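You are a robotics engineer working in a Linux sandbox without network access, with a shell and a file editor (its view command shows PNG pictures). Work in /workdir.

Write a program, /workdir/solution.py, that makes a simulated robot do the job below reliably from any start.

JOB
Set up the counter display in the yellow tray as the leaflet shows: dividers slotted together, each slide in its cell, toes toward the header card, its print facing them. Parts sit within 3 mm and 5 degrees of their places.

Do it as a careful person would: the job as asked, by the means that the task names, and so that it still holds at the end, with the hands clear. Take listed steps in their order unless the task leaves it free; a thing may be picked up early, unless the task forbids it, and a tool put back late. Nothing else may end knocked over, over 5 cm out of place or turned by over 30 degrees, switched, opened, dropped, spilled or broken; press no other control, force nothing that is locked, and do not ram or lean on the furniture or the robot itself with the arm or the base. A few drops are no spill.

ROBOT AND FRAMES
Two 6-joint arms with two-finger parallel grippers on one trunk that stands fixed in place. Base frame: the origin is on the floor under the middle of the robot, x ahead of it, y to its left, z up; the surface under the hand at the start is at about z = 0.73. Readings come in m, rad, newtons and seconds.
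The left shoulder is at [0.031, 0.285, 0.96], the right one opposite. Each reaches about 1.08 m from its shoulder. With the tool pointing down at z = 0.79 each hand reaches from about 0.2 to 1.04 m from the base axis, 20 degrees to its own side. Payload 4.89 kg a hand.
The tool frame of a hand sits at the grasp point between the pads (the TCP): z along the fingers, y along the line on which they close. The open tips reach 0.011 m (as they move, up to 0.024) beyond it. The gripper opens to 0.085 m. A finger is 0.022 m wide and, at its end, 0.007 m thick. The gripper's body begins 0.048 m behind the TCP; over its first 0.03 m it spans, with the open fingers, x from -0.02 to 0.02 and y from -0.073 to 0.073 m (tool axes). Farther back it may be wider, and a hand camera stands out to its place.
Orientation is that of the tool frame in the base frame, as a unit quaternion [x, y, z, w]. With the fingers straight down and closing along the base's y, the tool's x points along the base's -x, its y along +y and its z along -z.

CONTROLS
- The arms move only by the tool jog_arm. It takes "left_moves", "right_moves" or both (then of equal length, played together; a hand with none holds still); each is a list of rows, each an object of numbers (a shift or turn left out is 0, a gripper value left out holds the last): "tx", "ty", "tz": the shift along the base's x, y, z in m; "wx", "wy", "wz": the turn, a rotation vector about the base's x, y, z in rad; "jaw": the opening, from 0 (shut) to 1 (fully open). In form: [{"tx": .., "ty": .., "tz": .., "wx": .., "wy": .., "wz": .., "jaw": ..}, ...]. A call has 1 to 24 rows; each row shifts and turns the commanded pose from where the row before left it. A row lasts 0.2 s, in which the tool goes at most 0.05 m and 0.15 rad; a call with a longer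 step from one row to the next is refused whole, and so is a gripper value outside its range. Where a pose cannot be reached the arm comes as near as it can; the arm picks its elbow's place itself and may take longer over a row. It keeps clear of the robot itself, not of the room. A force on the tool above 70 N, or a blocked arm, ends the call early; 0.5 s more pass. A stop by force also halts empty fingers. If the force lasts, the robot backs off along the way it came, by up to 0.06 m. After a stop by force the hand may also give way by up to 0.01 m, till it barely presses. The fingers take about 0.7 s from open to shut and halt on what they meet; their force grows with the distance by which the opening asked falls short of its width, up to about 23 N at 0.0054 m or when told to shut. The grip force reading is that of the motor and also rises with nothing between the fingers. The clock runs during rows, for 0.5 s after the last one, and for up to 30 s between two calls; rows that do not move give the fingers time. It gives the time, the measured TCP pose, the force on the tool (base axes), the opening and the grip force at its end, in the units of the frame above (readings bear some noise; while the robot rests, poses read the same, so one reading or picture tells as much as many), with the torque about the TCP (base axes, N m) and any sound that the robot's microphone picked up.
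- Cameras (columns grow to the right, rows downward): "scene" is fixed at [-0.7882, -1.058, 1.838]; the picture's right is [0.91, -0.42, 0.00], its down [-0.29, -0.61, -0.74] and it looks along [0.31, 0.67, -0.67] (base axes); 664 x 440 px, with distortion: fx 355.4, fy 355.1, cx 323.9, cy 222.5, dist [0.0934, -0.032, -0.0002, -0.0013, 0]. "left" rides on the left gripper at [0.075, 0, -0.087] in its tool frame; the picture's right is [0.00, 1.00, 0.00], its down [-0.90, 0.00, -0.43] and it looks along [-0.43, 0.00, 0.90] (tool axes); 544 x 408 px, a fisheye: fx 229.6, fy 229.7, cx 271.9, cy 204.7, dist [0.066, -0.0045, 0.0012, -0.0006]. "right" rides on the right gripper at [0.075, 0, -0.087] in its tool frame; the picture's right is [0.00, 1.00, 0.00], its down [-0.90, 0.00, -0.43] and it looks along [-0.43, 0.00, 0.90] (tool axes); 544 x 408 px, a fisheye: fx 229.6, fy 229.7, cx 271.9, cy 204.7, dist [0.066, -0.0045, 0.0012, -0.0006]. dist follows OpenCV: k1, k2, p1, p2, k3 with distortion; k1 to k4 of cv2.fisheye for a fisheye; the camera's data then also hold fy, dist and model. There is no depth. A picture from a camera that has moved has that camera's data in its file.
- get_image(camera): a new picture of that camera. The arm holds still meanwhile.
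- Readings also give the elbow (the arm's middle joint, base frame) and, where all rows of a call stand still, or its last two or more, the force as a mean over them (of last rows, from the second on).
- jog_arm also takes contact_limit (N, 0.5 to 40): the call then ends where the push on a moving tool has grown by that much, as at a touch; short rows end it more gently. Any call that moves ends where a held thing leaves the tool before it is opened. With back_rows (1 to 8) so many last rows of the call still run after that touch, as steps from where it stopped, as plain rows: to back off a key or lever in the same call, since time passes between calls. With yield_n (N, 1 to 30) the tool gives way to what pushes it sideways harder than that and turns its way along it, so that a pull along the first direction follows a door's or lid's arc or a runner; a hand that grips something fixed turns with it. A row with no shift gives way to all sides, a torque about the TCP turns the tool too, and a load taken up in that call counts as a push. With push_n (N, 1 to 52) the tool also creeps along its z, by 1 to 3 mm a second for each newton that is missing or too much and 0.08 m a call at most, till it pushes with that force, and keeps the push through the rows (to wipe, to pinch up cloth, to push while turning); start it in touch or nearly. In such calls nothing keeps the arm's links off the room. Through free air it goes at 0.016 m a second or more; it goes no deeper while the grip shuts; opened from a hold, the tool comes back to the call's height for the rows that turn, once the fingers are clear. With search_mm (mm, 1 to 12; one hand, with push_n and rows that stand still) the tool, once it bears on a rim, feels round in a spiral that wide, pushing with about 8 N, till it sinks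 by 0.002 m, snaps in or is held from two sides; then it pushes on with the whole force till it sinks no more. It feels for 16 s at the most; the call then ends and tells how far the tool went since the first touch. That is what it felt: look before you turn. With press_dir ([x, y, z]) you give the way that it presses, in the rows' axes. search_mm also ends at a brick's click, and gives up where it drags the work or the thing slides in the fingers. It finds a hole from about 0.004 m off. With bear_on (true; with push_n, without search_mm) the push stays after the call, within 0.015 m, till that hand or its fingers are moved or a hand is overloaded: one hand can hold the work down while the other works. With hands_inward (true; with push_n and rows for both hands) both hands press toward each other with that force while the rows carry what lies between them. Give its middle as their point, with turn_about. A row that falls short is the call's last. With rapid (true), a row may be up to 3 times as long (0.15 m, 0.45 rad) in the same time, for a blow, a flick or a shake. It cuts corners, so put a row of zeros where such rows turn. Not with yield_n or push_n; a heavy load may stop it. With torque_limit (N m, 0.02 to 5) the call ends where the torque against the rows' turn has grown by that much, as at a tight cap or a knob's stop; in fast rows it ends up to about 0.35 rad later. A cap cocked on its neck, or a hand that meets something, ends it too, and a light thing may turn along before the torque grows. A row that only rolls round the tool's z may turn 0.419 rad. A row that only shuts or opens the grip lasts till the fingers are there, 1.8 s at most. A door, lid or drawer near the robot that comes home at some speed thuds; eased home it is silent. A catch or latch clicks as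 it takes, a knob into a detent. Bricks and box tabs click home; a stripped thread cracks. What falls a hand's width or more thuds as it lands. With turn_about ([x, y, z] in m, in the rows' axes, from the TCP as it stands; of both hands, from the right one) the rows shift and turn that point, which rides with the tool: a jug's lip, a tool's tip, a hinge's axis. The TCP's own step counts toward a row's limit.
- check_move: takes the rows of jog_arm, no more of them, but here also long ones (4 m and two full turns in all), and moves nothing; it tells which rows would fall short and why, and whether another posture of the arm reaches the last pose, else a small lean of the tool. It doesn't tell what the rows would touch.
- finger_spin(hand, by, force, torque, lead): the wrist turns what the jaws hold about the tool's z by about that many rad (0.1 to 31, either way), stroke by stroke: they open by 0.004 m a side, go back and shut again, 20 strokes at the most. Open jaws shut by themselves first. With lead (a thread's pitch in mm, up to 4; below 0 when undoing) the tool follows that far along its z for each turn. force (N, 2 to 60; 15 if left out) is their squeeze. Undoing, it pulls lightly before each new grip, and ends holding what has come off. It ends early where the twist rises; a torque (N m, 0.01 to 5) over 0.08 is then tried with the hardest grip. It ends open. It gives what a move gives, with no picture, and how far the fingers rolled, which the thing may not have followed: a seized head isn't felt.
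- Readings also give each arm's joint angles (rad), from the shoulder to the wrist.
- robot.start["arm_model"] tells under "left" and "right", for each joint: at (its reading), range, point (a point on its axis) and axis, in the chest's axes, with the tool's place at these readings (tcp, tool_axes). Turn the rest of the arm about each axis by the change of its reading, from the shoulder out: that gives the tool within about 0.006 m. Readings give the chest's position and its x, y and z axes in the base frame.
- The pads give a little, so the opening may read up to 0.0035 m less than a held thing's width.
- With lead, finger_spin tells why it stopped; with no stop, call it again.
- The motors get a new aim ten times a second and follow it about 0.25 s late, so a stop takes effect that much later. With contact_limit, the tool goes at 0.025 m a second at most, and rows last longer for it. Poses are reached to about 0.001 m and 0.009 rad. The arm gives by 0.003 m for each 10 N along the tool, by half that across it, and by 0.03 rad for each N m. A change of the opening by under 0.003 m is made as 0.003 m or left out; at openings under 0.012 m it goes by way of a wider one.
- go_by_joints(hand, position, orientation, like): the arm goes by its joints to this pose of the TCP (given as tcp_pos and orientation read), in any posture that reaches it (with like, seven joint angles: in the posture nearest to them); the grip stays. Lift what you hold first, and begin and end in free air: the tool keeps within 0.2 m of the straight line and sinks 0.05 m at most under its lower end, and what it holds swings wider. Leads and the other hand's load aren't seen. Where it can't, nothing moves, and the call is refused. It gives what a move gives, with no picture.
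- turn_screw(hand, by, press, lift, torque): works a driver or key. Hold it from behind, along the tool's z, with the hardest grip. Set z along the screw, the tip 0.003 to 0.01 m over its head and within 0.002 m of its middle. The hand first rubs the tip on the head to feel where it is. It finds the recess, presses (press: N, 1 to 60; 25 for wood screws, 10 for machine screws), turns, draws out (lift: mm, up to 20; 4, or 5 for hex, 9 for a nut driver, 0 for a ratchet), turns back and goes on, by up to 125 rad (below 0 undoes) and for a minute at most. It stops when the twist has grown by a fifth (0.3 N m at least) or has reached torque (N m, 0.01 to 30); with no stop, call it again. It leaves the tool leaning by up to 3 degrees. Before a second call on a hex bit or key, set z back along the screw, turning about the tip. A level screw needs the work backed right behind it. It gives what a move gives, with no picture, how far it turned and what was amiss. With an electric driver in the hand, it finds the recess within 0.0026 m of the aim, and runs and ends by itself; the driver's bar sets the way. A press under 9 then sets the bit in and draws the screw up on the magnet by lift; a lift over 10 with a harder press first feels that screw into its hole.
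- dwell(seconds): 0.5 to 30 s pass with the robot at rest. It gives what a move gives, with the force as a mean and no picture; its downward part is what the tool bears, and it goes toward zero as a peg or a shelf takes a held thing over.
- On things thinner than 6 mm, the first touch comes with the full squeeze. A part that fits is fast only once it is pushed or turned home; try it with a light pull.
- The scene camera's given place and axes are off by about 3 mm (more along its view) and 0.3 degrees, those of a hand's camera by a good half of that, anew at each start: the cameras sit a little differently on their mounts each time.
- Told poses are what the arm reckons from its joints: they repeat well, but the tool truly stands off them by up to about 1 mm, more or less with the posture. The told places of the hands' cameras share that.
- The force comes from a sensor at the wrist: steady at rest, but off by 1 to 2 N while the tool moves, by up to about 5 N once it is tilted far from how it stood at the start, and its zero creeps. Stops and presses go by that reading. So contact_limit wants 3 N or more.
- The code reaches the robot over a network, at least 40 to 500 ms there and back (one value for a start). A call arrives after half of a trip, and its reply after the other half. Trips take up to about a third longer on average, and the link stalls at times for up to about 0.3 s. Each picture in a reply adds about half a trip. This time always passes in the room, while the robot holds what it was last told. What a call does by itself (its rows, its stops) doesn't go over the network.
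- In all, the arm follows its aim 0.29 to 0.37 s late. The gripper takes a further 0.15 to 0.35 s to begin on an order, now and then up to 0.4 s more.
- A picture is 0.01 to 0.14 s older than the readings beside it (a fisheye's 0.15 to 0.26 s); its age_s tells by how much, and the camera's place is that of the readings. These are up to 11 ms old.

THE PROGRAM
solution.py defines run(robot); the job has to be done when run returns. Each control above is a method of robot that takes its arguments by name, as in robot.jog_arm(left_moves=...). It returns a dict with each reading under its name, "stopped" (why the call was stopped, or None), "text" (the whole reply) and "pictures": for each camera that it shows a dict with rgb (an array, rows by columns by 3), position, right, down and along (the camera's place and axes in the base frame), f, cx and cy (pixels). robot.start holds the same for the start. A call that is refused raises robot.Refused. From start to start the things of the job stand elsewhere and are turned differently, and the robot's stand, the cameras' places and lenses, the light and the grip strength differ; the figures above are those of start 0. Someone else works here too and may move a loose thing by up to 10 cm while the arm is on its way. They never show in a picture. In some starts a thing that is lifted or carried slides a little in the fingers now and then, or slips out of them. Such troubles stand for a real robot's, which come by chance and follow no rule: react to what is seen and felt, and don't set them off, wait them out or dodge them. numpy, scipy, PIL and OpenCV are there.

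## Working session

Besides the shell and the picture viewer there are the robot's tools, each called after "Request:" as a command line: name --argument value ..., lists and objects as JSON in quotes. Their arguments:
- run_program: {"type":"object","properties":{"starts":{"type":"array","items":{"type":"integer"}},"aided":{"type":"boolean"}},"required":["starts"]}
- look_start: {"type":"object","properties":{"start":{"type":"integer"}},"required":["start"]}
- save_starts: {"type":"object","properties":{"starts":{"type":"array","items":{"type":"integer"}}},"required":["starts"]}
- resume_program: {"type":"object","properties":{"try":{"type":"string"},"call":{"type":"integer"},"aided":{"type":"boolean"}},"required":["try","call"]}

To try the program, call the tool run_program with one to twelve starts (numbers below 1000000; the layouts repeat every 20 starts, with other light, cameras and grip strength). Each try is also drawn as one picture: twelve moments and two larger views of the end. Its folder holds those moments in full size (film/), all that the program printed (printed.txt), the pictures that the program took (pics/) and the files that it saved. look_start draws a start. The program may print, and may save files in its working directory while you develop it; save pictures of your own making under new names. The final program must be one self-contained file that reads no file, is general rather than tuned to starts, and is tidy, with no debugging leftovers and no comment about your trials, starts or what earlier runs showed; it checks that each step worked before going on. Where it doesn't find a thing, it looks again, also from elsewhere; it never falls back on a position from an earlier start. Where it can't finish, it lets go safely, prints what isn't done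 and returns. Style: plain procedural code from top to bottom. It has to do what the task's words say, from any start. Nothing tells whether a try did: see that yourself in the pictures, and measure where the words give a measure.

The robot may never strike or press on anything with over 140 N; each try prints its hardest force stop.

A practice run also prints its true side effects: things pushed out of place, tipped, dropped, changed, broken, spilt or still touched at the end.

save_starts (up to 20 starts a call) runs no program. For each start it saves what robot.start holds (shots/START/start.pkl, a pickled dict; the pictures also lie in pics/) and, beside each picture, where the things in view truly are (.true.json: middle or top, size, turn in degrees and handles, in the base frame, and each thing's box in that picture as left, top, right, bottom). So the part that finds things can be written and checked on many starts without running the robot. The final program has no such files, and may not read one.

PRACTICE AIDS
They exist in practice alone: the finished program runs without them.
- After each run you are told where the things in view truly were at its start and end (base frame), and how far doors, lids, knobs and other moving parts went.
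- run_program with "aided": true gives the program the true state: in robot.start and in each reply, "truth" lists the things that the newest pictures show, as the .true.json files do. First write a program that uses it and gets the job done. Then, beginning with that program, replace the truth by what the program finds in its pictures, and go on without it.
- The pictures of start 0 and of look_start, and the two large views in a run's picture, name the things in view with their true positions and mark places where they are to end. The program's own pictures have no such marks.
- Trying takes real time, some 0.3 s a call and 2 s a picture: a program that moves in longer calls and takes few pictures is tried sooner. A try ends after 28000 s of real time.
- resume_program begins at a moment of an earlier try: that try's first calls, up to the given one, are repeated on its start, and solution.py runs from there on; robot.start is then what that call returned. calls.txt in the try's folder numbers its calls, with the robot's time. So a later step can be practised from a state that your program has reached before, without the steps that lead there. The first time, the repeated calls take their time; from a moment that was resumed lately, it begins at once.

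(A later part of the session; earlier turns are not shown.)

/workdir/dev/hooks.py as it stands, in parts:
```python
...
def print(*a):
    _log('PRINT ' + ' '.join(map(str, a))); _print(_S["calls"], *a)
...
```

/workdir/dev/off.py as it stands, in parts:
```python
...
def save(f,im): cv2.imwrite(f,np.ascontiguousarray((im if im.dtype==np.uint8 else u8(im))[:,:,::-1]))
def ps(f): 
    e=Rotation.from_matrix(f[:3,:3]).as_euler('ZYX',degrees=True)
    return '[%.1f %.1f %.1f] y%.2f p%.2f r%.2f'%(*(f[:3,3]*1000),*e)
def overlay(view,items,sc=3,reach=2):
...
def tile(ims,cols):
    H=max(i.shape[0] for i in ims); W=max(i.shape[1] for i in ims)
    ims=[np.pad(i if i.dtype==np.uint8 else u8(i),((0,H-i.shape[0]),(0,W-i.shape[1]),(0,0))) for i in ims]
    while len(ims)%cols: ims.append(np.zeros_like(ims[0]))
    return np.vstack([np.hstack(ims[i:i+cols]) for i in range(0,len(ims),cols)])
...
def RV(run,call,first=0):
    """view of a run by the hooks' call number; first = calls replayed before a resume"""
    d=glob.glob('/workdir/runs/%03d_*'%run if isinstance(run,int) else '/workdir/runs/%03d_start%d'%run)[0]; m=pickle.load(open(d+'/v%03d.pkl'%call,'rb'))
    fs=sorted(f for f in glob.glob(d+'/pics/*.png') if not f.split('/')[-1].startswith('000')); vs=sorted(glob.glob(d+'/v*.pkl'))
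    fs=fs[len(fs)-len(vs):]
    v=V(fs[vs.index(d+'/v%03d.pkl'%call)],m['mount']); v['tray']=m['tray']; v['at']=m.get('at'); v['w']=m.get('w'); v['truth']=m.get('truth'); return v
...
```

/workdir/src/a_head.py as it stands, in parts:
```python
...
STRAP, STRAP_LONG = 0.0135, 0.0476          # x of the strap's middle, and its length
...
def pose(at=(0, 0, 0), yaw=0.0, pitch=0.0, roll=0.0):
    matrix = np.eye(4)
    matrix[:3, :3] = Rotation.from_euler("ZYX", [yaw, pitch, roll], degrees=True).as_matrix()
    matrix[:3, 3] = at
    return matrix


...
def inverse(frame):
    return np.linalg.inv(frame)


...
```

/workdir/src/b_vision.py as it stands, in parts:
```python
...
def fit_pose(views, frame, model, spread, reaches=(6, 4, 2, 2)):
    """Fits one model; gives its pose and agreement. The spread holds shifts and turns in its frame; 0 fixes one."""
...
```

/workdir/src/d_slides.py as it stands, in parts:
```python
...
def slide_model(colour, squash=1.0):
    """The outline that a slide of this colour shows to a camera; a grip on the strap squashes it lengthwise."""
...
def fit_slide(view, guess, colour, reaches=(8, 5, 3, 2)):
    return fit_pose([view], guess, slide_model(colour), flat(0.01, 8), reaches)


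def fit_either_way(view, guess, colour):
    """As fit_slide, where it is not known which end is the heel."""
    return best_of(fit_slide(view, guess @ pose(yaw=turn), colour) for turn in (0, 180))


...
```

```bash
cd /workdir && cat src/h_slides.py dev/hooks.py; cat mk.sh dev/lg.sh dev/lc.sh
```

```text
# ---------------------------------------------------------------- setting the slides

def cell_of(colour, foot):
    row, column = {"blue": (1, 1), "pink": (1, -1), "orange": (-1, 1), "green": (-1, -1)}[colour]
    return pose((CROSS_X + row * CELL_X / 2, (column + SIDE[foot] / 2) * CELL_Y, FLOOR))


def strap_grip(yaw, lean):
    """The tool's pose in a slide's frame for a grip on the strap, fore and aft, with the tips above the sole.
    The pads cover one leg of the strap's arch: squeezed at its crown alone, the slide tips over."""
    sine, cosine = abs(np.sin(np.radians(lean))), np.cos(np.radians(lean))
    aside = 0.012 * cosine ** 2 * (1 if lean > 0 else -1)
    return pose(STRAP * X, yaw) @ tool((aside, 0, 0.016 + 0.011 * sine + 0.014 * cosine), lean=lean) @ pose(-0.008 * Z)


def can_reach(hand, target):
    """Whether a hand can work at this pose and above it, with its body and its camera higher than the tray."""
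    return (abs(heading(target)) < 135 and tilt_of(target) > 133 and placed(target, CAMERA)[2] > TABLE + 0.085
            and all(slack(hand, shifted(target, lift * Z)) > SPARE for lift in (0, CARRY)))


def slide_grip(places):
    """A grip with which the right arm reaches a slide at all these places, or None."""
    side = -90 if places[-1][0, 0] > 0 else 90
    for yaw, lean in ((side, -25), (side, -12), (side, 0), (-side, 0), (-side, 15), (side, 15)):
        if all(can_reach("right", place @ strap_grip(yaw, lean)) for place in places):
            return strap_grip(yaw, lean)
    return None


def nearly_at(hand, place, grip):
    """The pose closest to its place, rolled if need be, to which a hand can bring a slide; or None."""
    for roll in sorted(range(-35, 36, 5), key=abs):
        slide = place @ pose((0, 0, 0.016 + 0.02 * abs(np.sin(np.radians(roll)))), roll=roll) @ pose(-0.016 * Z)
        if can_reach(hand, slide @ grip):
            return slide
    return None


def look_down_on(w, slide, grip):
    """A picture from straight above a slide, with the hand turned as for this grip."""
    return look_from(w, "right", camera_at(slide[:3, 3] + 0.19 * Z, heading(slide @ grip), -25), TABLE + 0.1)


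def unset(w, colour):
    return [(colour, foot) for foot in SIDE if (colour, foot) not in w.done]


def find_slide(w, colour):
    """A slide of this colour that has not been set yet. If none stands about, it is taken to be astray in the tray."""
    done = [w.tray @ cell_of(*slide) for slide in w.done]
    for x, y, z, yaw in ((0.02, -0.54, 0.31, -90), (0.05, -0.2, 0.31, 90), (0.03, -0.35, 0.23, 90),
                         (-0.05, -0.7, 0.31, -90), (0, -0.38, 0.23, -90), (0, -0.3, 0.31, -90), (0, 0.1, 0.31, -90)):
        view = look_from(w, "right", camera_over(w.tray, (x - w.offset, y, z), yaw, -15))
        for slide in search_slides(view, colour):
            if all(gap(slide, other)[0] > 0.02 for other in done + w.missed):
                return slide
    w.slide, w.spot, w.missed = unset(w, colour)[0], w.tray, []
    raise Trouble(f"no {colour} slide was found")


def read_foot(view, slide):
    """The foot that is printed on a slide, or None if the word is not clear."""
    scores = word_scores(view, slide)
    foot = max(scores, key=scores.get)
    return foot if scores[foot] > max(0.4, scores[OTHER[foot]] + 0.08) else None


def read_slide(w, colour, guess, grip):
    """The exact pose of a slide, and its foot. A guess that proves false is left out of the next search."""
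    w.missed.append(guess)
    view = look_down_on(w, guess, grip)
    slide, share = fit_slide(view, guess, colour)
    if share < 0.7:
        raise Trouble(f"the {colour} slide is not where it was")
    w.missed = []
    foot = read_foot(view, slide)
    if foot is None:
        raise Trouble(f"the word on the {colour} slide could not be read")
    if (colour, foot) in w.done:
        recheck_slide(w, (colour, foot))
        raise Trouble(f"both {colour} slides read as {foot} ones")
    return slide, foot


def draw_slide_near(w, slide):
    """Takes a slide that is out of reach by the sides of its heel, and draws it toward the arm."""
    grip = tool((-0.04, 0, 0.01), 0 if slide[0, 0] > 0 else 180, 35) @ pose(-0.021 * Z)
    travel(w, "right", shifted(slide @ grip, 0.05 * Z), opening=0.054)
    if feel(w, "right", slide @ grip) > 0.005:
        raise Trouble("the fingers met something beside the slide")
    set_jaws(w, "right", 0.033)
    feel(w, "right", shifted(w.at["right"], -0.045 * facing(slide)[:3, 0]), 10)
    let_go(w, "right", 0.054)


def take_slide(w, hand, slide, grip):
    w.hand, w.grip, w.spot = hand, grip, slide
    move(w, hand, shifted(slide @ grip, 0.032 * Z), pace=0.02, opening=SLIDE_OPEN)
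    if feel(w, hand, slide @ grip) > 0.009:
        raise Trouble("the fingers met something above the slide")
    grasp(w, hand, SLIDE_SHUT, (SLIDE_SHUT, STRAP_LONG))


def take_from_table(w, colour):
    cells = [w.tray @ cell_of(colour, foot) for foot in SIDE]
    for _ in range(4):
        slide = find_slide(w, colour)
        grip = slide_grip([slide, *cells])
        if grip is not None:
            slide, foot = read_slide(w, colour, slide, grip)
            w.slide = colour, foot
            return take_slide(w, "right", slide, grip)
        draw_slide_near(w, slide)
    raise Trouble(f"the {colour} slide is out of reach")


def find_stray(w, colour):
    """The pose of a slide that has left the fingers, from pictures all round the place; or None."""
    others = [w.tray @ cell_of(*slide) for slide in w.done if slide[0] == colour]
    for yaws, out in (((-100, 0, 100), 0.1), ((120, 40, -60), 0.13)):
        posts = [pose((*w.spot[:2, 3], TABLE), yaw) @ camera_at((-out, 0, 0.25), lean=10) for yaw in yaws]
        slide = search_stray([look_from(w, "right", post) for post in posts], colour, w.spot[:3, 3], others)
        if slide is not None:
            return slide
    return None


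def take_stray(w, slide):
    """Takes a slide, however it lies, with the hand and the grip that bring it best into its cell."""
    choices = []
    for hand, yaw, lean in product(SIDE, (-90, 90), range(-95, 96, 5)):
        grip = strap_grip(yaw, lean)
        laid = nearly_at(hand, w.tray @ cell_of(*w.slide), grip)
        if laid is not None and can_reach(hand, slide @ grip):
            cost = (180 - tilt_of(slide @ grip)) ** 2 + 0.5 * lean ** 2 + 3 * tilt_of(laid) ** 2
            choices.append((cost + 400 * (hand == "left"), hand, yaw, lean))
    if not choices:
        raise Trouble("the slide lies so that it cannot be taken")
    _, hand, yaw, lean = min(choices)
    park(w, OTHER[hand])
    travel(w, hand, shifted(slide @ strap_grip(yaw, lean), 0.04 * Z), opening=SLIDE_OPEN)
    take_slide(w, hand, slide, strap_grip(yaw, lean))


def see_slide(w):
    """Looks whether the slide has slid in the fingers, and if so, how it lies now."""
    view = look(w, w.hand)
    see_tray(w, view)
    model = slide_model(w.slide[0], (w.width[w.hand] + 0.004) / STRAP_LONG)
    held = w.at[w.hand] @ inverse(w.grip)
    slide, share = fit_pose([view], held, model, [0.0001, 0.003, 0.0005, 1, 1, 0.5], (8, 5, 3, 2))
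    if share < 0.4:
        slide, share = fit_pose([view], held, model, [0.0001, 0.008, 0.005, 12, 2, 2], (8, 5, 3, 2))
    if share > 0.55 and np.any(np.greater(gap(slide, held), (0.0025, 8))):
        w.grip = inverse(slide) @ w.at[w.hand]


def laying(w, lift):
    """The tool pose that holds the slide so high above its place."""
    if not w.holds[w.hand]:
        raise Trouble("the slide slipped out of the fingers")
    slide = nearly_at(w.hand, w.tray @ cell_of(*w.slide), w.grip)
    if slide is None:
        raise Trouble("the slide's cell is out of reach")
    return shifted(slide @ w.grip, lift * Z)


def carry_slide(w):
    above = laying(w, CARRY)
    travel(w, w.hand, above, max(above[2, 3], w.at[w.hand][2, 3] + 0.05), pace=0.03)
    see_slide(w)
    move(w, w.hand, laying(w, 0.042), pace=0.01)


def lay_slide(w):
    """Lowers the held slide to its cell's floor, and lets go of it."""
    if feel(w, w.hand, laying(w, 0.005), 3) > 0.007:
        raise Trouble("the slide did not enter its cell")
    feel(w, w.hand, laying(w, 0.0015), 5, 0.002)
    let_go(w, w.hand, SLIDE_OPEN - 0.004)


def settle_slide(w):
    """Checks and measures the slide in its cell, and shifts it until it lies true."""
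    park(w, "left")
    (colour, foot), cell = w.slide, cell_of(*w.slide)
    for tries_left in (3, 2, 1, 0):
        grip = slide_grip([w.tray @ cell])
        if grip is None:
            raise Trouble("the tray is out of reach")
        view = look_down_on(w, w.tray @ cell, grip)
        see_tray(w, view)
        slide, share = fit_slide(view, w.tray @ cell, colour)
        distance, angle = gap(slide, w.tray @ cell)
        if share < 0.7 or distance > 0.012:
            raise Trouble(f"the {colour} slide is not lying in its cell")
        if read_foot(view, slide) == OTHER[foot]:
            w.slide = colour, OTHER[foot]
            w.done = [other for other in w.done if other != w.slide]
            raise Trouble(f"the {colour} slide lies in the other foot's cell")
        if distance < (0.0016 if tries_left > 1 else 0.0022) and angle < 3:
            w.done.append(w.slide)
            w.slide = None
            return
        if tries_left:
            take_slide(w, "right", slide, grip)
            lay_slide(w)
    raise Trouble(f"the {colour} slide does not stay in its place")


def recheck_slide(w, slide):
    w.done.remove(slide)
    w.slide, w.spot = slide, w.tray @ cell_of(*slide)
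    settle_slide(w)


def set_slide(w, colour):
    park(w, "left")
    stray = find_stray(w, colour) if w.slide else None
    if stray is None or (tilt_of(stray) < 10 and stray[2, 3] < TABLE + 0.008 and gap(stray, w.tray)[0] > TRAY_X):
        w.slide = None
        take_from_table(w, colour)
    elif np.any(np.greater(gap(stray, w.tray @ cell_of(*w.slide)), (0.01, 10))):
        take_stray(w, stray)
    if w.holds[w.hand]:
        carry_slide(w)
        lay_slide(w)
    settle_slide(w)


def set_pair(w, colour):
    while unset(w, colour):
        set_slide(w, colour)


def check_slides(w):
    """Looks at all slides together, and closely at any that seems to have been shifted."""
    for colour in HUES:
        set_pair(w, colour)
    view = look_from(w, "right", camera_over(w.tray, (0, -0.06, 0.27), -90, -25))
    see_tray(w, view)
    places = {slide: w.tray @ cell_of(*slide) for slide in w.done}
    for slide, place in places.items():
        seen, share = fit_slide(view, place, slide[0], (4, 2, 2))
        if share < 0.4 or np.any(np.greater(gap(seen, place), (0.002, 3))):
            recheck_slide(w, slide)


# ======== development hooks (never part of the final program)
import pickle as _pk, sys as _sys, time as _time
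np.set_printoptions(precision=4, suppress=True, linewidth=200)
_S = {"n": 0, "t": 0, "truth": [], "calls": 0, "w": None, "log": None, "known": []}
def _log(text):
    _S["log"].write('%3d %4.0f %s\n' % (_S["calls"], _S["t"], text)); _S["log"].flush()
_print = print
def print(*a):
    _log('PRINT ' + ' '.join(map(str, a))); _print(_S["calls"], *a)
def _ps(f):
    e = Rotation.from_matrix(f[:3, :3]).as_euler('ZYX', degrees=True)
    return '[%.1f %.1f %.1f] y%.1f p%.1f r%.1f' % (*(f[:3, 3] * 1000), *e)
def _pt(f):
    return '[%.1f %.1f %.1f] h%.1f' % (*(f[:3, 3] * 1000), heading(f))
def _who(k=2):
    f = _sys._getframe(k); names = []
    while f is not None and f.f_code.co_name not in ('run', 'persist', 'work'):
        if not f.f_code.co_name.startswith(('_', '<')) and f.f_code.co_name not in ('move', 'move_card', 'look_from', 'fit_slide'): names.append(f.f_code.co_name)
        f = f.f_back
    return names
class _Robot:
    def __init__(s, r): s.r = r; s.start = r.start; s.Refused = r.Refused
    def __getattr__(s, name):
        def call(**kw):
            _S["calls"] += 1
            out = getattr(s.r, name)(**kw)
            _S["t"] = out.get("time", _S["t"]); _S["truth"] = out.get("truth", _S["truth"])
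            if name == 'jog_arm':
                _S["last"] = out
                for line in out["text"].split('\n'):
                    if any(k in line.lower() for k in ('sound', 'heard', 'thud', 'click')): _log('SOUND ' + line[:200])
            return out
        return call
def _wrap(name, show):
    inner = globals()[name]
    def _outer(*a, **k):
        out = inner(*a, **k); text = show(out, *a, **k)
        if text: _log('%s: %s' % ('<'.join(_who()[:2]), text))
        return out
    globals()[name] = _outer
def _jog(out, w, hand, steps, opening=None, **k):
    _S["w"] = w; L = _S["last"]
    return '%s %s F%s w%.1f g%.1f %s' % (hand[0], _pt(w.at[hand]), L[hand + '_contact_force'], w.width[hand] * 1000, L[hand + '_finger_force'], ('STOP ' + out[:110]) if out else '')
def _look(out, w, hand):
    _pk.dump({"mount": w.mount[hand], "tray": w.tray, "at": dict(w.at), "w": {k: v for k, v in vars(w).items() if k != 'robot'}, "truth": _S["truth"]}, open('v%03d.pkl' % _S["calls"], 'wb')); _S["n"] += 1
    new = [t for t in _S["truth"] if not any(t['name'] == k['name'] and np.linalg.norm(np.subtract(t['centre'], k['centre'])) < 0.0025 and abs(wrapped(t['yaw'] - k['yaw'])) < 2 for k in _S["known"])]
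    _S["known"] += new
    return 'LOOK %s ' % hand + ' '.join('%s%s y%g t%g' % (t['name'][:7], t['centre'], t['yaw'], t['tilt']) for t in new)
def _fit(out, views, frame, model, spread, reaches=None):
    who = _who(3)
    if any(n.startswith('search') or n == 'fit_tray' for n in who): return None
    return 'fit %s sh%.2f' % (_ps(out[0]), out[1]) + (' intray %s' % _ps(inverse(_S["tray"]) @ out[0]) if "tray" in _S and 'see_stand' not in who else '')
def _tray(out, *a, **k):
    if any(n.startswith('search') for n in _who(3)): return None
    _S["tray"] = out[0]
    return 'tray %s sh%.2f' % (_ps(out[0]), out[1])
_wrap('jog', _jog); _wrap('look', _look); _wrap('fit_pose', _fit); _wrap('fit_tray', _tray)
_wrap('fit_mount', lambda out, *a: 'mount %s tray %s sh%.2f' % (out[0] * 1000, _ps(out[1]), out[2]))
for _n in ('search_tray', 'search_stand'): _wrap(_n, lambda out, *a: 'found ' + (_ps(out) if out is not None else 'None'))
_wrap('search_slides', lambda out, v, c: c + ' ' + ' | '.join(map(_ps, out)))
_wrap('word_scores', lambda out, *a: 'WORD L%.2f R%.2f' % (out['left'], out['right']))
_wrap('seated', lambda out, *a: 'SEATED %s' % out)
_move = move
def move(w, hand, *t, **k):
    try: return _move(w, hand, *t, **k)
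    except Trouble:
        _log('MOVE FAILED %s %s wanted %s slack %.3f %s' % (hand, _pt(w.at[hand]), _pt(t[-1]), slack(hand, t[-1]), _S["last"]["text"][:260].replace('\n', ' '))); raise
_persist = persist
_S["step"] = -1
def persist(w, step, *a):
    _S["step"] += 1
    if "_RESUME" in globals():
        n, f = _RESUME
        if _S["step"] < n: return
        if _S["step"] == n:
            vars(w).update(_pk.load(open(f, 'rb'))); note(w, w.robot.start)
            if "_patch" in globals(): _patch(w)
    _pk.dump({k: v for k, v in vars(w).items() if k != 'robot'}, open('w%03d.pkl' % _S["calls"], 'wb'))
    _log('=== %d %s %s' % (_S["step"], step.__name__, a))
    return _persist(w, step, *a)
_run = run
def run(robot):
    t = _time.time(); _S["log"] = open('log.txt', 'w')
    try: (globals().get('_resume') or _run)(_Robot(robot))
    finally: print('END real %.0f s, sim %.0f s, calls %d, looks %d' % (_time.time() - t, _S["t"], _S["calls"], _S["n"]))
_wrap('search_stray', lambda out, *a: 'STRAY ' + (_ps(out) if out is not None else 'None'))
_wrap('search_card', lambda out, v, k, *a: 'CARD ' + (_ps(out[0] @ pose(HIGH[k] / 2 * Z)) + ' sh%.2f' % out[1] if out[0] is not None else 'None'))
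_wrap('see_card', lambda out, w: 'GRIP %s intray %s' % (_ps(w.grip), _ps(inverse(w.tray) @ w.at["left"] @ inverse(w.grip))))
_wrap('right_way_up', lambda out, views, k, c: 'WAYUP kept %s %.3f %.3f' % (out is c, *[np.mean([upside_evidence(v, k, x) for v in views]) for x in (c, c @ pose(HIGH[k] * Z, roll=180))]))
#!/bin/bash
# mk.sh final | mk.sh [extra dev file]
cd /workdir
if [ "$1" = final ]; then cat src/*.py > solution.py; else cat src/*.py dev/hooks.py $1 > solution.py; fi
python3 -c "import ast;ast.parse(open('solution.py').read())"; python3 -m pyflakes solution.py 2>/dev/null | head
#!/bin/bash
# lg.sh run from to : compact log
awk -v a=$2 -v b=$3 '$1>=a && $1<=b' /workdir/runs/$1*/log.txt | grep -v "search_card\|<park\|find_tray<\|travel<find_\|MOVE FAILED" | sed 's/stopped in row/row/; s/(left hand): //; s/the force on the tool changed.*/force/; s/; the commanded.*//; s/<[a-z_]*:/:/; s/ r-\?0.0\b//g; s/ p-\?0.0\b//g' | cut -c1-${4:-190}
#!/bin/bash
# lc.sh run from to : card recovery log
awk -v a=$2 -v b=$3 '$1>=a && $1<=b' /workdir/runs/$1*/log.txt | grep -v "<search_card\|<park\|find_tray<\|travel<find_\|MOVE FAILED\|LOOK left $\|LOOK right $\|WAYUP\|\[4[45][0-9.]* -\?4[45][0-9.]* \(999\|1000\)" | sed 's/stopped in row/row/; s/(left hand): //; s/the force on the tool changed.*/force/; s/; the commanded.*//; s/jog<//; s/<[a-z_]*:/:/; s/ r-\?0.0\b//g; s/ p-\?0.0\b//g; s/\(blue\|pink\|green\|orange\) s\?l\?\[[^]]*\] y[-0-9]* t[0-9]*//g' | cut -c1-${4:-210}
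```

```bash
cd /workdir && cp -r src bak/src_c10a; ls runs | tail -14; dev/lg.sh 032_start412 360 520 200 | grep -v "LOOK right $" | grep -v "^.* jog" | head -90
```

```text
030_start413
031_start413
032_start400
032_start401
032_start402
032_start403
032_start404
032_start406
032_start407
032_start412
032_start413
032_start414
032_start415
032_start419
360  953 feel: r [799.4 -9.6 774.3] h-94.5 F[1.0, -0.8, 0.2] w66.0 g0.0 
361  956 grasp: r [799.1 -9.9 775.0] h-94.6 F[1.6, 0.2, 3.2] w34.7 g12.8 
362  958 feel: r [796.9 -9.3 778.5] h-92.4 F[0.6, -0.7, -1.4] w35.2 g13.1 
363  960 feel: r [796.7 -9.0 776.4] h-92.3 F[0.6, -0.9, -1.0] w35.2 g13.4 
364  962 set_jaws: r [796.8 -9.0 776.4] h-92.3 F[0.0, -0.6, -0.4] w62.3 g0.0 
365  964 let_go: r [796.9 -9.1 816.0] h-92.3 F[0.2, -0.7, -0.6] w62.3 g0.1 
366  966 travel: r [782.4 -47.7 813.9] h-92.4 F[0.5, -0.5, -0.1] w85.1 g0.0 
367  966 look_down_on: LOOK right pink sl[0.784, -0.014, 0.756] y-93 t0
367  966 see_tray: tray [717.2 88.2 730.0] y-2.4 sh0.99
367  966 settle_slide: fit [784.1 -13.8 734.0] y-2.7 sh0.92 intray [71.0 -99.1 4.0] y-0.4
367  966 read_foot: WORD L0.31 R0.71
367  966 === 10 set_pair ('orange',)
369  971 find_slide: orange [635.9 -396.9 730.0] y-2.0
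370  975 travel: r [635.0 -428.4 809.9] h-92.0 F[0.6, -0.7, 0.3] w85.1 g0.2 
371  975 read_slide: fit [635.8 -395.2 730.0] y-2.1 sh0.63 intray [-61.4 -486.3 0.0] y0.3
371  975 PRINT Trying again: the orange slide is not where it was.
377  995 find_slide: orange [634.7 -395.9 730.0] y-2.6
380 1004 find_slide: orange [782.5 -117.4 730.0] y-1.3
382 1013 travel: r [782.5 -149.3 808.7] h-90.9 F[0.8, -1.1, -0.4] w85.1 g0.0 
383 1013 read_slide: fit [780.4 -117.6 730.0] y-1.6 sh0.72 intray [71.6 -202.9 0.0] y0.7
383 1013 read_foot: WORD L0.23 R0.79
384 1015 take_slide: r [794.9 -111.3 803.6] h-91.6 F[1.2, -0.3, 0.3] w66.5 g0.1 
385 1018 feel: r [793.5 -111.4 769.6] h-91.6 F[0.8, -0.9, 1.0] w66.5 g0.0 
386 1021 grasp: r [793.8 -111.5 770.5] h-91.7 F[0.7, 0.0, 2.9] w35.2 g13.1 
387 1023 travel: r [786.5 -99.7 835.7] h-91.7 F[0.3, -1.0, -0.5] w29.9 g0.0 STOP row 5 (right hand): the held thing left the tool
387 1023 PRINT Trying again: the right hand did not get to its place (row 5 (right hand): the held thing left the tool
397 1054 find_stray: STRAY [780.8 -117.0 729.1] y-2.4 p1.8 r0.3
400 1064 find_slide: orange [635.2 -395.7 730.0] y-2.1
401 1068 travel: r [633.9 -427.0 809.7] h-92.0 F[0.6, -0.8, -0.8] w85.1 g0.1 
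402 1068 read_slide: fit [636.1 -395.5 730.0] y-2.2 sh0.54 intray [-61.0 -486.6 0.0] y0.1
402 1068 PRINT Trying again: the orange slide is not where it was.
408 1088 find_slide: orange [635.6 -396.7 730.0] y-2.3
411 1097 find_slide: orange [777.9 -116.9 730.0] y-1.6
413 1106 travel: r [777.7 -149.6 807.6] h-91.5 F[0.4, 0.2, 1.1] w85.1 g0.1 
414 1106 read_slide: fit [779.0 -116.8 730.0] y-3.0 sh0.90 intray [70.2 -202.2 0.0] y-0.6
414 1106 read_foot: WORD L0.23 R0.76
415 1109 take_slide: r [792.5 -111.1 802.9] h-93.0 F[-0.4, -0.9, -0.7] w66.5 g0.0 
416 1112 feel: r [792.7 -110.9 770.1] h-93.0 F[0.5, -1.1, 0.8] w66.5 g0.0 
417 1114 grasp: r [792.8 -111.0 770.9] h-93.1 F[0.8, 0.3, 3.1] w34.7 g15.1 
418 1119 travel: r [655.8 129.8 835.4] h-93.0 F[0.5, -0.4, -0.7] w34.5 g14.1 
419 1119 see_slide: LOOK right orange [0.643, 0.125, 0.816] y-94 t1
419 1119 see_tray: tray [718.7 88.1 730.0] y-2.3 sh0.82
419 1119 see_slide: fit [642.1 125.6 794.7] y-3.3 sh0.50 intray [-78.0 34.5 64.7] y-1.0
420 1121 carry_slide: r [658.6 130.3 817.1] h-92.2 F[0.7, -0.8, -1.1] w34.5 g13.7 
421 1124 feel: r [659.1 130.3 779.1] h-92.1 F[0.6, 0.0, 0.0] w34.5 g13.4 
422 1126 feel: r [659.2 130.3 777.6] h-92.2 F[1.1, -0.2, 3.6] w34.5 g13.6 
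423 1128 set_jaws: r [658.0 130.9 775.7] h-92.2 F[0.4, -0.5, 0.5] w62.8 g0.1 
424 1130 let_go: r [657.9 130.8 816.1] h-92.2 F[0.7, -0.1, -1.0] w62.8 g0.0 
425 1132 travel: r [643.9 93.4 813.0] h-92.2 F[1.0, 0.0, 0.1] w85.1 g0.0 
426 1132 look_down_on: LOOK right orange [0.645, 0.126, 0.756] y-92 t0
426 1132 see_tray: tray [718.3 88.3 730.0] y-2.3 sh0.86
426 1132 settle_slide: fit [645.7 125.8 734.0] y-1.2 sh0.93 intray [-73.9 34.6 4.0] y1.0
426 1132 read_foot: WORD L0.33 R0.78
428 1138 find_slide: orange [634.3 -395.3 730.0] y-3.1
429 1142 travel: r [632.8 -425.8 810.1] h-93.0 F[1.0, -0.1, -0.1] w85.1 g0.0 
430 1142 read_slide: fit [636.0 -394.5 730.0] y-2.0 sh0.62 intray [-63.1 -485.7 0.0] y0.2
430 1142 PRINT Trying again: the orange slide is not where it was.
436 1162 find_slide: orange [634.9 -395.4 730.0] y-3.1
439 1171 find_slide: orange [657.2 142.3 730.0] y160.4
440 1175 travel: r [639.3 144.1 809.0] h70.6 F[0.9, 0.6, 0.7] w85.1 g0.1 
441 1175 read_slide: fit [651.9 140.1 730.0] y164.8 sh0.11 intray [-68.3 49.2 0.0] y167.1
441 1175 PRINT Trying again: the orange slide is not where it was.
447 1195 find_slide: orange [635.5 -396.1 730.0] y-2.4
450 1205 find_slide: orange 
452 1208 find_slide: orange [634.6 -394.3 730.0] y-2.9
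455 1217 find_slide: orange [635.8 -395.7 730.0] y-3.2
457 1222 find_slide: orange 
459 1225 find_slide: orange [634.8 -395.3 730.0] y-2.2
461 1230 find_slide: orange [644.9 124.4 730.0] y-0.5
461 1230 PRINT Trying again: no orange slide was found.
472 1262 find_stray: STRAY None
478 1279 find_stray: STRAY None
480 1287 find_slide: orange [635.7 -396.3 730.0] y-2.4
481 1291 travel: r [634.5 -427.0 809.3] h-92.3 F[0.0, -0.4, 0.1] w85.1 g0.1 
482 1291 read_slide: fit [636.4 -395.6 730.0] y-1.8 sh0.68 intray [-62.7 -486.8 0.0] y0.4
482 1291 PRINT Trying again: the orange slide is not where it was.
488 1311 find_slide: orange [635.4 -396.1 730.0] y-2.0
491 1321 find_slide: orange [656.6 142.0 730.0] y160.9
492 1324 travel: r [637.6 143.2 808.9] h71.1 F[0.8, 1.0, 0.5] w85.1 g0.2 
493 1324 read_slide: fit [651.7 140.1 730.0] y164.4 sh0.13 intray [-68.6 49.1 0.0] y166.7
493 1324 PRINT Trying again: the orange slide is not where it was.
499 1345 find_slide: orange [635.5 -395.7 730.0] y-3.8
502 1354 find_slide: orange [656.8 142.8 730.0] y159.7
504 1357 find_slide: orange [634.5 -394.4 730.0] y-2.8
507 1366 find_slide: orange [633.3 -395.5 730.0] y-2.9
509 1370 find_slide: orange 
511 1374 find_slide: orange [634.6 -395.3 730.0] y-1.4
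513 1378 find_slide: orange [645.1 124.3 730.0] y-0.5
513 1378 PRINT Trying again: no orange slide was found.
```

```bash
cd /workdir && dev/lg.sh 032_start407 170 205 200 | grep -v "^.* jog" | head -50; echo; dev/lg.sh 032_start400 155 185 220 | head -50
```

```text
170  382 set_jaws: r [783.3 51.3 775.9] h-82.9 F[-0.2, 0.5, 0.5] w62.1 g0.1 
171  384 let_go: r [783.6 51.2 815.9] h-82.9 F[-0.4, 0.8, -0.1] w62.1 g0.0 
172  386 travel: r [774.0 12.6 813.6] h-82.4 F[0.0, 0.6, 0.7] w85.1 g0.0 
173  386 look_down_on: LOOK right blue sl[0.771, 0.044, 0.756] y-83 t0
173  386 see_tray: tray [704.7 1.4 730.0] y7.2 sh0.91
173  386 settle_slide: fit [771.1 43.6 734.0] y6.8 sh0.92 intray [71.2 33.6 4.0] y-0.4
173  386 read_foot: WORD L0.32 R0.75
175  391 find_slide: LOOK right 
175  391 find_slide: blue [789.7 -298.3 730.0] y177.9
177  398 travel: r [791.2 -266.6 810.0] h88.1 F[0.8, 0.2, 0.6] w85.1 g0.1 
178  398 look_down_on: LOOK right 
178  398 read_slide: fit [789.3 -298.0 730.0] y178.4 sh0.26 intray [46.4 -307.6 0.0] y171.2
178  398 PRINT Trying again: the blue slide is not where it was.
184  417 find_slide: LOOK right 
184  417 find_slide: blue [790.3 -296.9 730.0] y-0.2
187  426 find_slide: LOOK right 
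187  426 find_slide: blue [789.4 -297.7 730.0] y1.5 | [772.0 48.5 730.0] y5.6
189  429 find_slide: LOOK right 
189  429 find_slide: blue [789.5 -298.8 730.0] y0.2
192  437 find_slide: LOOK right 
192  437 find_slide: blue 
194  441 find_slide: LOOK right 
194  441 find_slide: blue [790.2 -298.5 730.0] y-0.3
196  444 find_slide: LOOK right 
196  444 find_slide: blue [789.9 -297.9 730.0] y0.9
198  448 find_slide: LOOK right 
198  448 find_slide: blue [771.9 42.4 730.0] y7.4
198  448 PRINT Trying again: no blue slide was found.
204  466 find_stray: LOOK right 

155  387 see_slide: LOOK right blue sl[0.643, 0.136, 0.815] y-88 t1
155  387 see_tray: tray [574.5 34.0 730.0] y1.9 sh0.84
155  387 see_slide: fit [642.2 137.4 794.6] y1.6 p-0.2 r-0.4 sh0.33 intray [71.1 101.1 64.6] y-0.3 p-0.2 r-0.4
155  387 see_slide: fit [642.1 139.2 780.5] y2.5 p-1.3 r21.0 sh0.63 intray [71.1 102.9 50.5] y0.6 p-1.3 r21.0
156  390 carry_slide: r [656.0 159.8 826.2] h-89.2 F[0.2, -0.1, 0.3] w34.7 g12.5 
157  393 feel: r [657.0 159.9 792.6] h-89.2 F[-0.2, -0.1, 1.2] w34.7 g12.8 STOP row 11 (right hand): force
158  395 feel: r [657.1 160.0 792.6] h-89.2 F[-0.1, 0.2, 1.5] w34.7 g12.9 STOP row 4 (right hand): force
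159  397 set_jaws: r [657.1 160.0 792.6] h-89.2 F[-0.2, 0.0, 0.4] w62.4 g0.1 
160  399 let_go: r [656.5 159.6 832.5] h-89.2 F[0.0, -0.1, -0.2] w62.4 g0.0 
161  402 travel: r [643.1 105.5 813.5] h-88.1 F[0.3, 0.4, 0.6] w85.0 g0.2 
162  402 look_down_on: LOOK right blue sl[0.644, 0.144, 0.756] y-93 t0
162  402 see_tray: tray [574.8 34.0 730.0] y1.9 sh0.81
162  402 settle_slide: fit [644.0 143.8 734.0] y-3.7 sh0.95 intray [72.9 107.5 4.0] y-5.6
162  402 read_foot: WORD L0.88 R0.46
163  404 take_slide: r [658.2 149.7 806.5] h-93.4 F[0.0, 0.2, 0.5] w66.3 g0.1 
164  407 feel: r [658.6 149.4 781.3] h-93.9 F[0.0, 0.3, 1.7] w66.3 g0.3 STOP row 9 (right hand): force
165  410 grasp: r [658.2 150.0 785.3] h-93.8 F[-2.1, 0.7, 6.9] w32.8 g7.3 
166  411 feel: r [658.0 148.3 785.6] h-91.5 F[-0.8, -0.6, 3.9] w32.0 g5.4 STOP row 5 (right hand): force
166  411 PRINT Trying again: the slide did not enter its cell.
167  412 feel: r [658.6 148.3 786.2] h-91.6 F[1.2, 0.4, 2.7] w30.8 g0.7 STOP row 1 (right hand): force
168  414 set_jaws: r [658.3 148.4 785.8] h-91.6 F[-0.4, 0.3, 0.5] w56.9 g0.0 
169  416 let_go: r [658.1 148.3 826.2] h-91.6 F[0.0, 0.5, -0.2] w57.3 g0.0 
175  438 find_stray: LOOK right 
177  443 find_stray: LOOK right 
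179  449 find_stray: LOOK right 
179  449 find_stray: STRAY [654.9 143.0 734.4] y-4.2 p1.3 r-6.2
181  461 travel: r [652.4 108.4 812.3] h-89.7 F[-0.1, 0.4, 1.2] w84.6 g0.0 
182  461 look_down_on: LOOK right 
182  461 see_tray: tray [581.7 38.4 730.0] y0.3 sh0.81
182  461 settle_slide: fit [655.0 143.8 734.0] y-4.1 sh0.97 intray [73.9 105.0 4.0] y-4.4
182  461 read_foot: WORD L0.88 R0.46
183  463 take_slide: r [668.9 149.2 806.6] h-94.1 F[0.3, -0.1, 0.8] w65.9 g0.0 
184  466 feel: r [669.0 149.2 774.0] h-94.1 F[-0.4, 0.3, 1.0] w65.9 g0.1 
185  469 grasp: r [669.1 149.0 775.0] h-94.3 F[0.5, 0.6, 3.6] w34.7 g13.3 
```

```bash
cd /workdir && cat dev/off.py; ls runs/032_start412/pics | sed -n 1,200p | grep -E "^(369|371|383|402|414|441)"
```

```text
import sys,glob,json,pickle,os,numpy as np,cv2
exec(''.join(open(f).read() for f in sorted(glob.glob('/workdir/src/*.py'))))
def lp(f):
    if f.endswith('.pkl'): return list(pickle.load(open(f,'rb'))['pictures'].values())[0]
    d=json.load(open(f[:-4]+'.json')); d['rgb']=cv2.imread(f)[:,:,::-1].copy(); return d
def V(f,m=np.zeros(6)): return make_view(lp(f),np.array(m))
def shot(s,h): return make_view(pickle.load(open(f'/workdir/shots/{s}/start.pkl','rb'))['pictures'][h],np.zeros(6))
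def truth(s):
    T={}
    for c in ('scene','left','right'):
        for t in json.load(open(f'/workdir/shots/{s%20}/pics/000_{c}.true.json'))['things']:
            T[(t['name'],tuple(t['centre']))]=t
    return list(T.values())
def u8(rgb): return np.ascontiguousarray(np.clip(rgb*225,0,255).astype(np.uint8))
def save(f,im): cv2.imwrite(f,np.ascontiguousarray((im if im.dtype==np.uint8 else u8(im))[:,:,::-1]))
def ps(f): 
    e=Rotation.from_matrix(f[:3,:3]).as_euler('ZYX',degrees=True)
    return '[%.1f %.1f %.1f] y%.2f p%.2f r%.2f'%(*(f[:3,3]*1000),*e)
def overlay(view,items,sc=3,reach=2):
    im=cv2.resize(u8(view['rgb']),None,fx=sc,fy=sc,interpolation=cv2.INTER_CUBIC)
    for frame,model in items:
        if callable(model): model=model(view,frame)
        q,n,c,s=find_edges(view,frame,model,reach); p=project(view,placed(frame,model[:,0]))
        ok=(np.abs(np.sum((p-q)*n,1))<1)&(c>0.025)
        for a,o,ss in zip(p,ok,s):
            if np.abs(a).max()<2000: cv2.circle(im,tuple(int(round(((x+0.5)*sc-0.5)*16)) for x in a),18,(0,160,0) if o else (255,0,0) if ss else (0,0,255),-1,cv2.LINE_AA,4)
    return im
def tile(ims,cols):
    H=max(i.shape[0] for i in ims); W=max(i.shape[1] for i in ims)
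    ims=[np.pad(i if i.dtype==np.uint8 else u8(i),((0,H-i.shape[0]),(0,W-i.shape[1]),(0,0))) for i in ims]
    while len(ims)%cols: ims.append(np.zeros_like(ims[0]))
    return np.vstack([np.hstack(ims[i:i+cols]) for i in range(0,len(ims),cols)])
np.set_printoptions(precision=4,suppress=True,linewidth=170)
def RV(run,call,first=0):
    """view of a run by the hooks' call number; first = calls replayed before a resume"""
    d=glob.glob('/workdir/runs/%03d_*'%run if isinstance(run,int) else '/workdir/runs/%03d_start%d'%run)[0]; m=pickle.load(open(d+'/v%03d.pkl'%call,'rb'))
    fs=sorted(f for f in glob.glob(d+'/pics/*.png') if not f.split('/')[-1].startswith('000')); vs=sorted(glob.glob(d+'/v*.pkl'))
    fs=fs[len(fs)-len(vs):]
    v=V(fs[vs.index(d+'/v%03d.pkl'%call)],m['mount']); v['tray']=m['tray']; v['at']=m.get('at'); v['w']=m.get('w'); v['truth']=m.get('truth'); return v
def zoom(v,P,half=(90,60),sc=4):
    q=project(v,P).astype(int); im=np.pad(u8(v['rgb']),((200,200),(200,200),(0,0)))
    return cv2.resize(im[q[1]+200-half[1]:q[1]+200+half[1],q[0]+200-half[0]:q[0]+200+half[0]],None,fx=sc,fy=sc,interpolation=cv2.INTER_CUBIC)
```

```bash
cd /workdir && cat > /tmp/a.py <<'E'
exec(open('/workdir/dev/off.py').read())
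ims=[]
for run,call,col,g in (((32,412),371,'orange',pose((0.6358,-0.3952,0.73),-2.1)),((32,412),402,'orange',pose((0.6361,-0.3955,0.73),-2.2)),((32,412),383,'orange',pose((0.7804,-0.1176,0.73),-1.6)),((32,407),178,'blue',pose((0.7893,-0.298,0.73),178.4))):
    v=RV(run,call)
    s,sh=fit_slide(v,g,col); print(ps(s),sh, fit_either_way(v,g,col)[1])
    im=overlay(v,[(s,slide_model(col))],2)
    ims.append(im[150:650,200:900])
save('/tmp/o.png',tile(ims,2))
E
python3 /tmp/a.py
```

```text
[635.8 -395.2 730.0] y-2.09 p0.00 r0.00 0.6190476190476191 0.6190476190476191
[636.1 -395.4 730.0] y-2.33 p0.00 r0.00 0.5573770491803278 0.5573770491803278
[780.4 -117.6 730.0] y-1.67 p0.00 r0.00 0.7213114754098361 0.7213114754098361
[789.3 -298.0 730.0] y178.53 p0.00 r0.00 0.24193548387096775 0.9354838709677419
```

View /tmp/o.png

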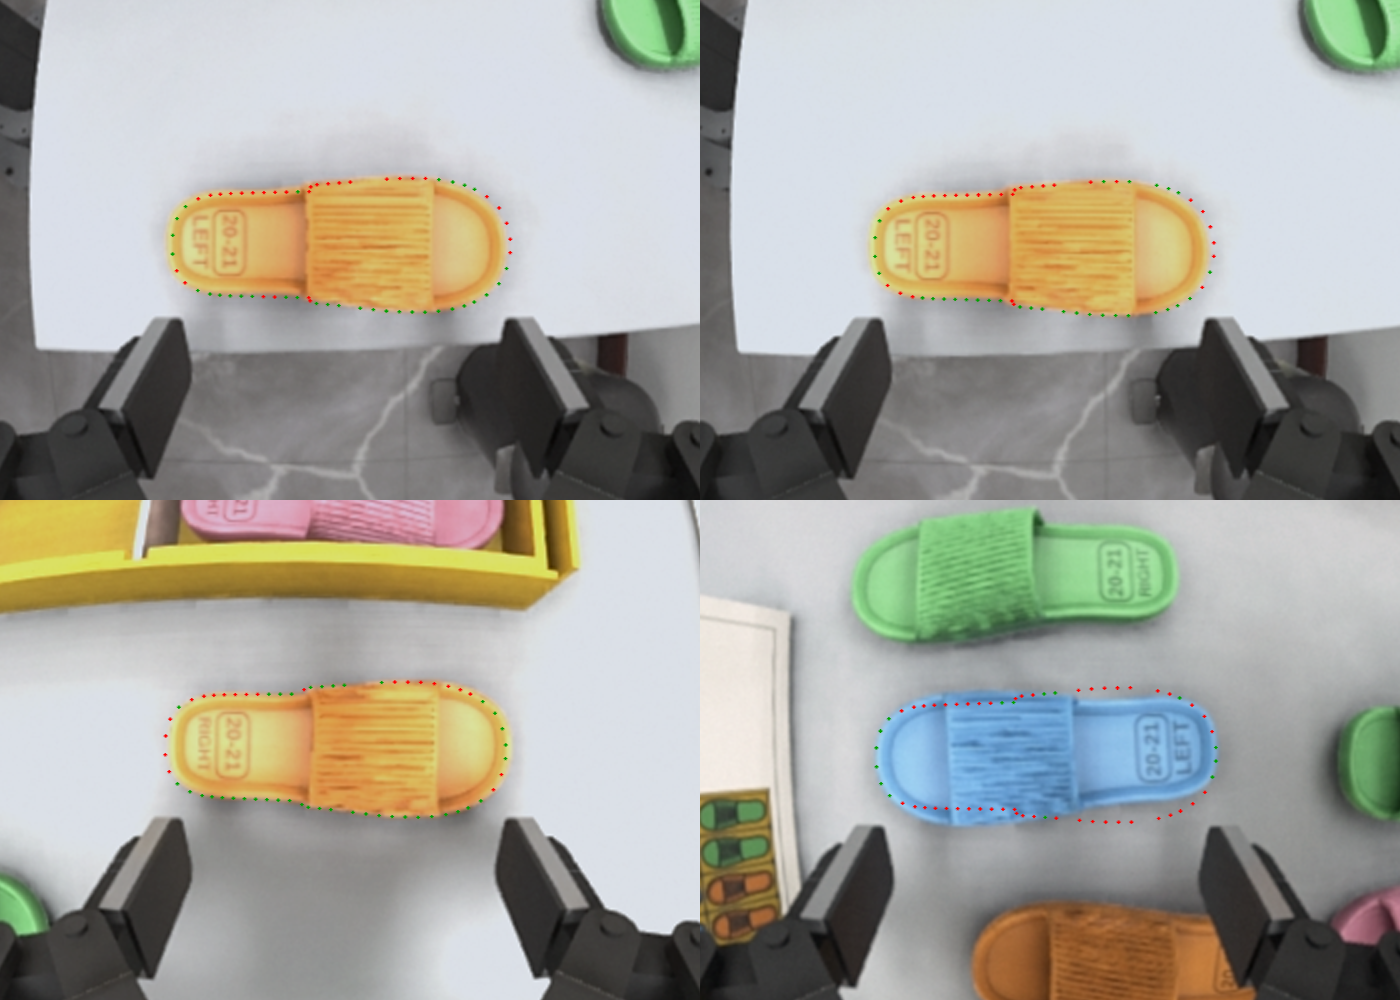

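```bash
cd /workdir && cat > /tmp/a.py <<'E'
exec(open('/workdir/dev/off.py').read())
v=RV((32,400),155); w=SimpleNamespace(**v['w'])
model = slide_model(w.slide[0], (w.width[w.hand] + 0.004) / STRAP_LONG)
held = w.at[w.hand] @ inverse(w.grip)
s1,sh1=fit_pose([v], held, model, [0.0001, 0.003, 0.0005, 1, 1, 0.5], (8, 5, 3, 2))
s2,sh2=fit_pose([v], held, model, [0.0001, 0.008, 0.005, 12, 2, 2], (8, 5, 3, 2))
print(ps(held),ps(s1),sh1,ps(s2),sh2)
save('/tmp/o.png',tile([overlay(v,[(s1,model)],2)[200:816,200:900],overlay(v,[(s2,model)],2)[200:816,200:900]],2))
E
python3 /tmp/a.py; grep -h "see_slide: fit" runs/032*/log.txt | sed 's/.*sh/sh/' | awk '{print $1}' | sort | uniq -c | tr '\n' ' '
```

```text
[642.2 136.1 794.6] y1.97 p-0.10 r-0.35 [642.2 137.4 794.6] y1.62 p-0.17 r-0.41 0.325 [642.1 139.2 780.5] y2.52 p-1.32 r20.98 0.631578947368421
```

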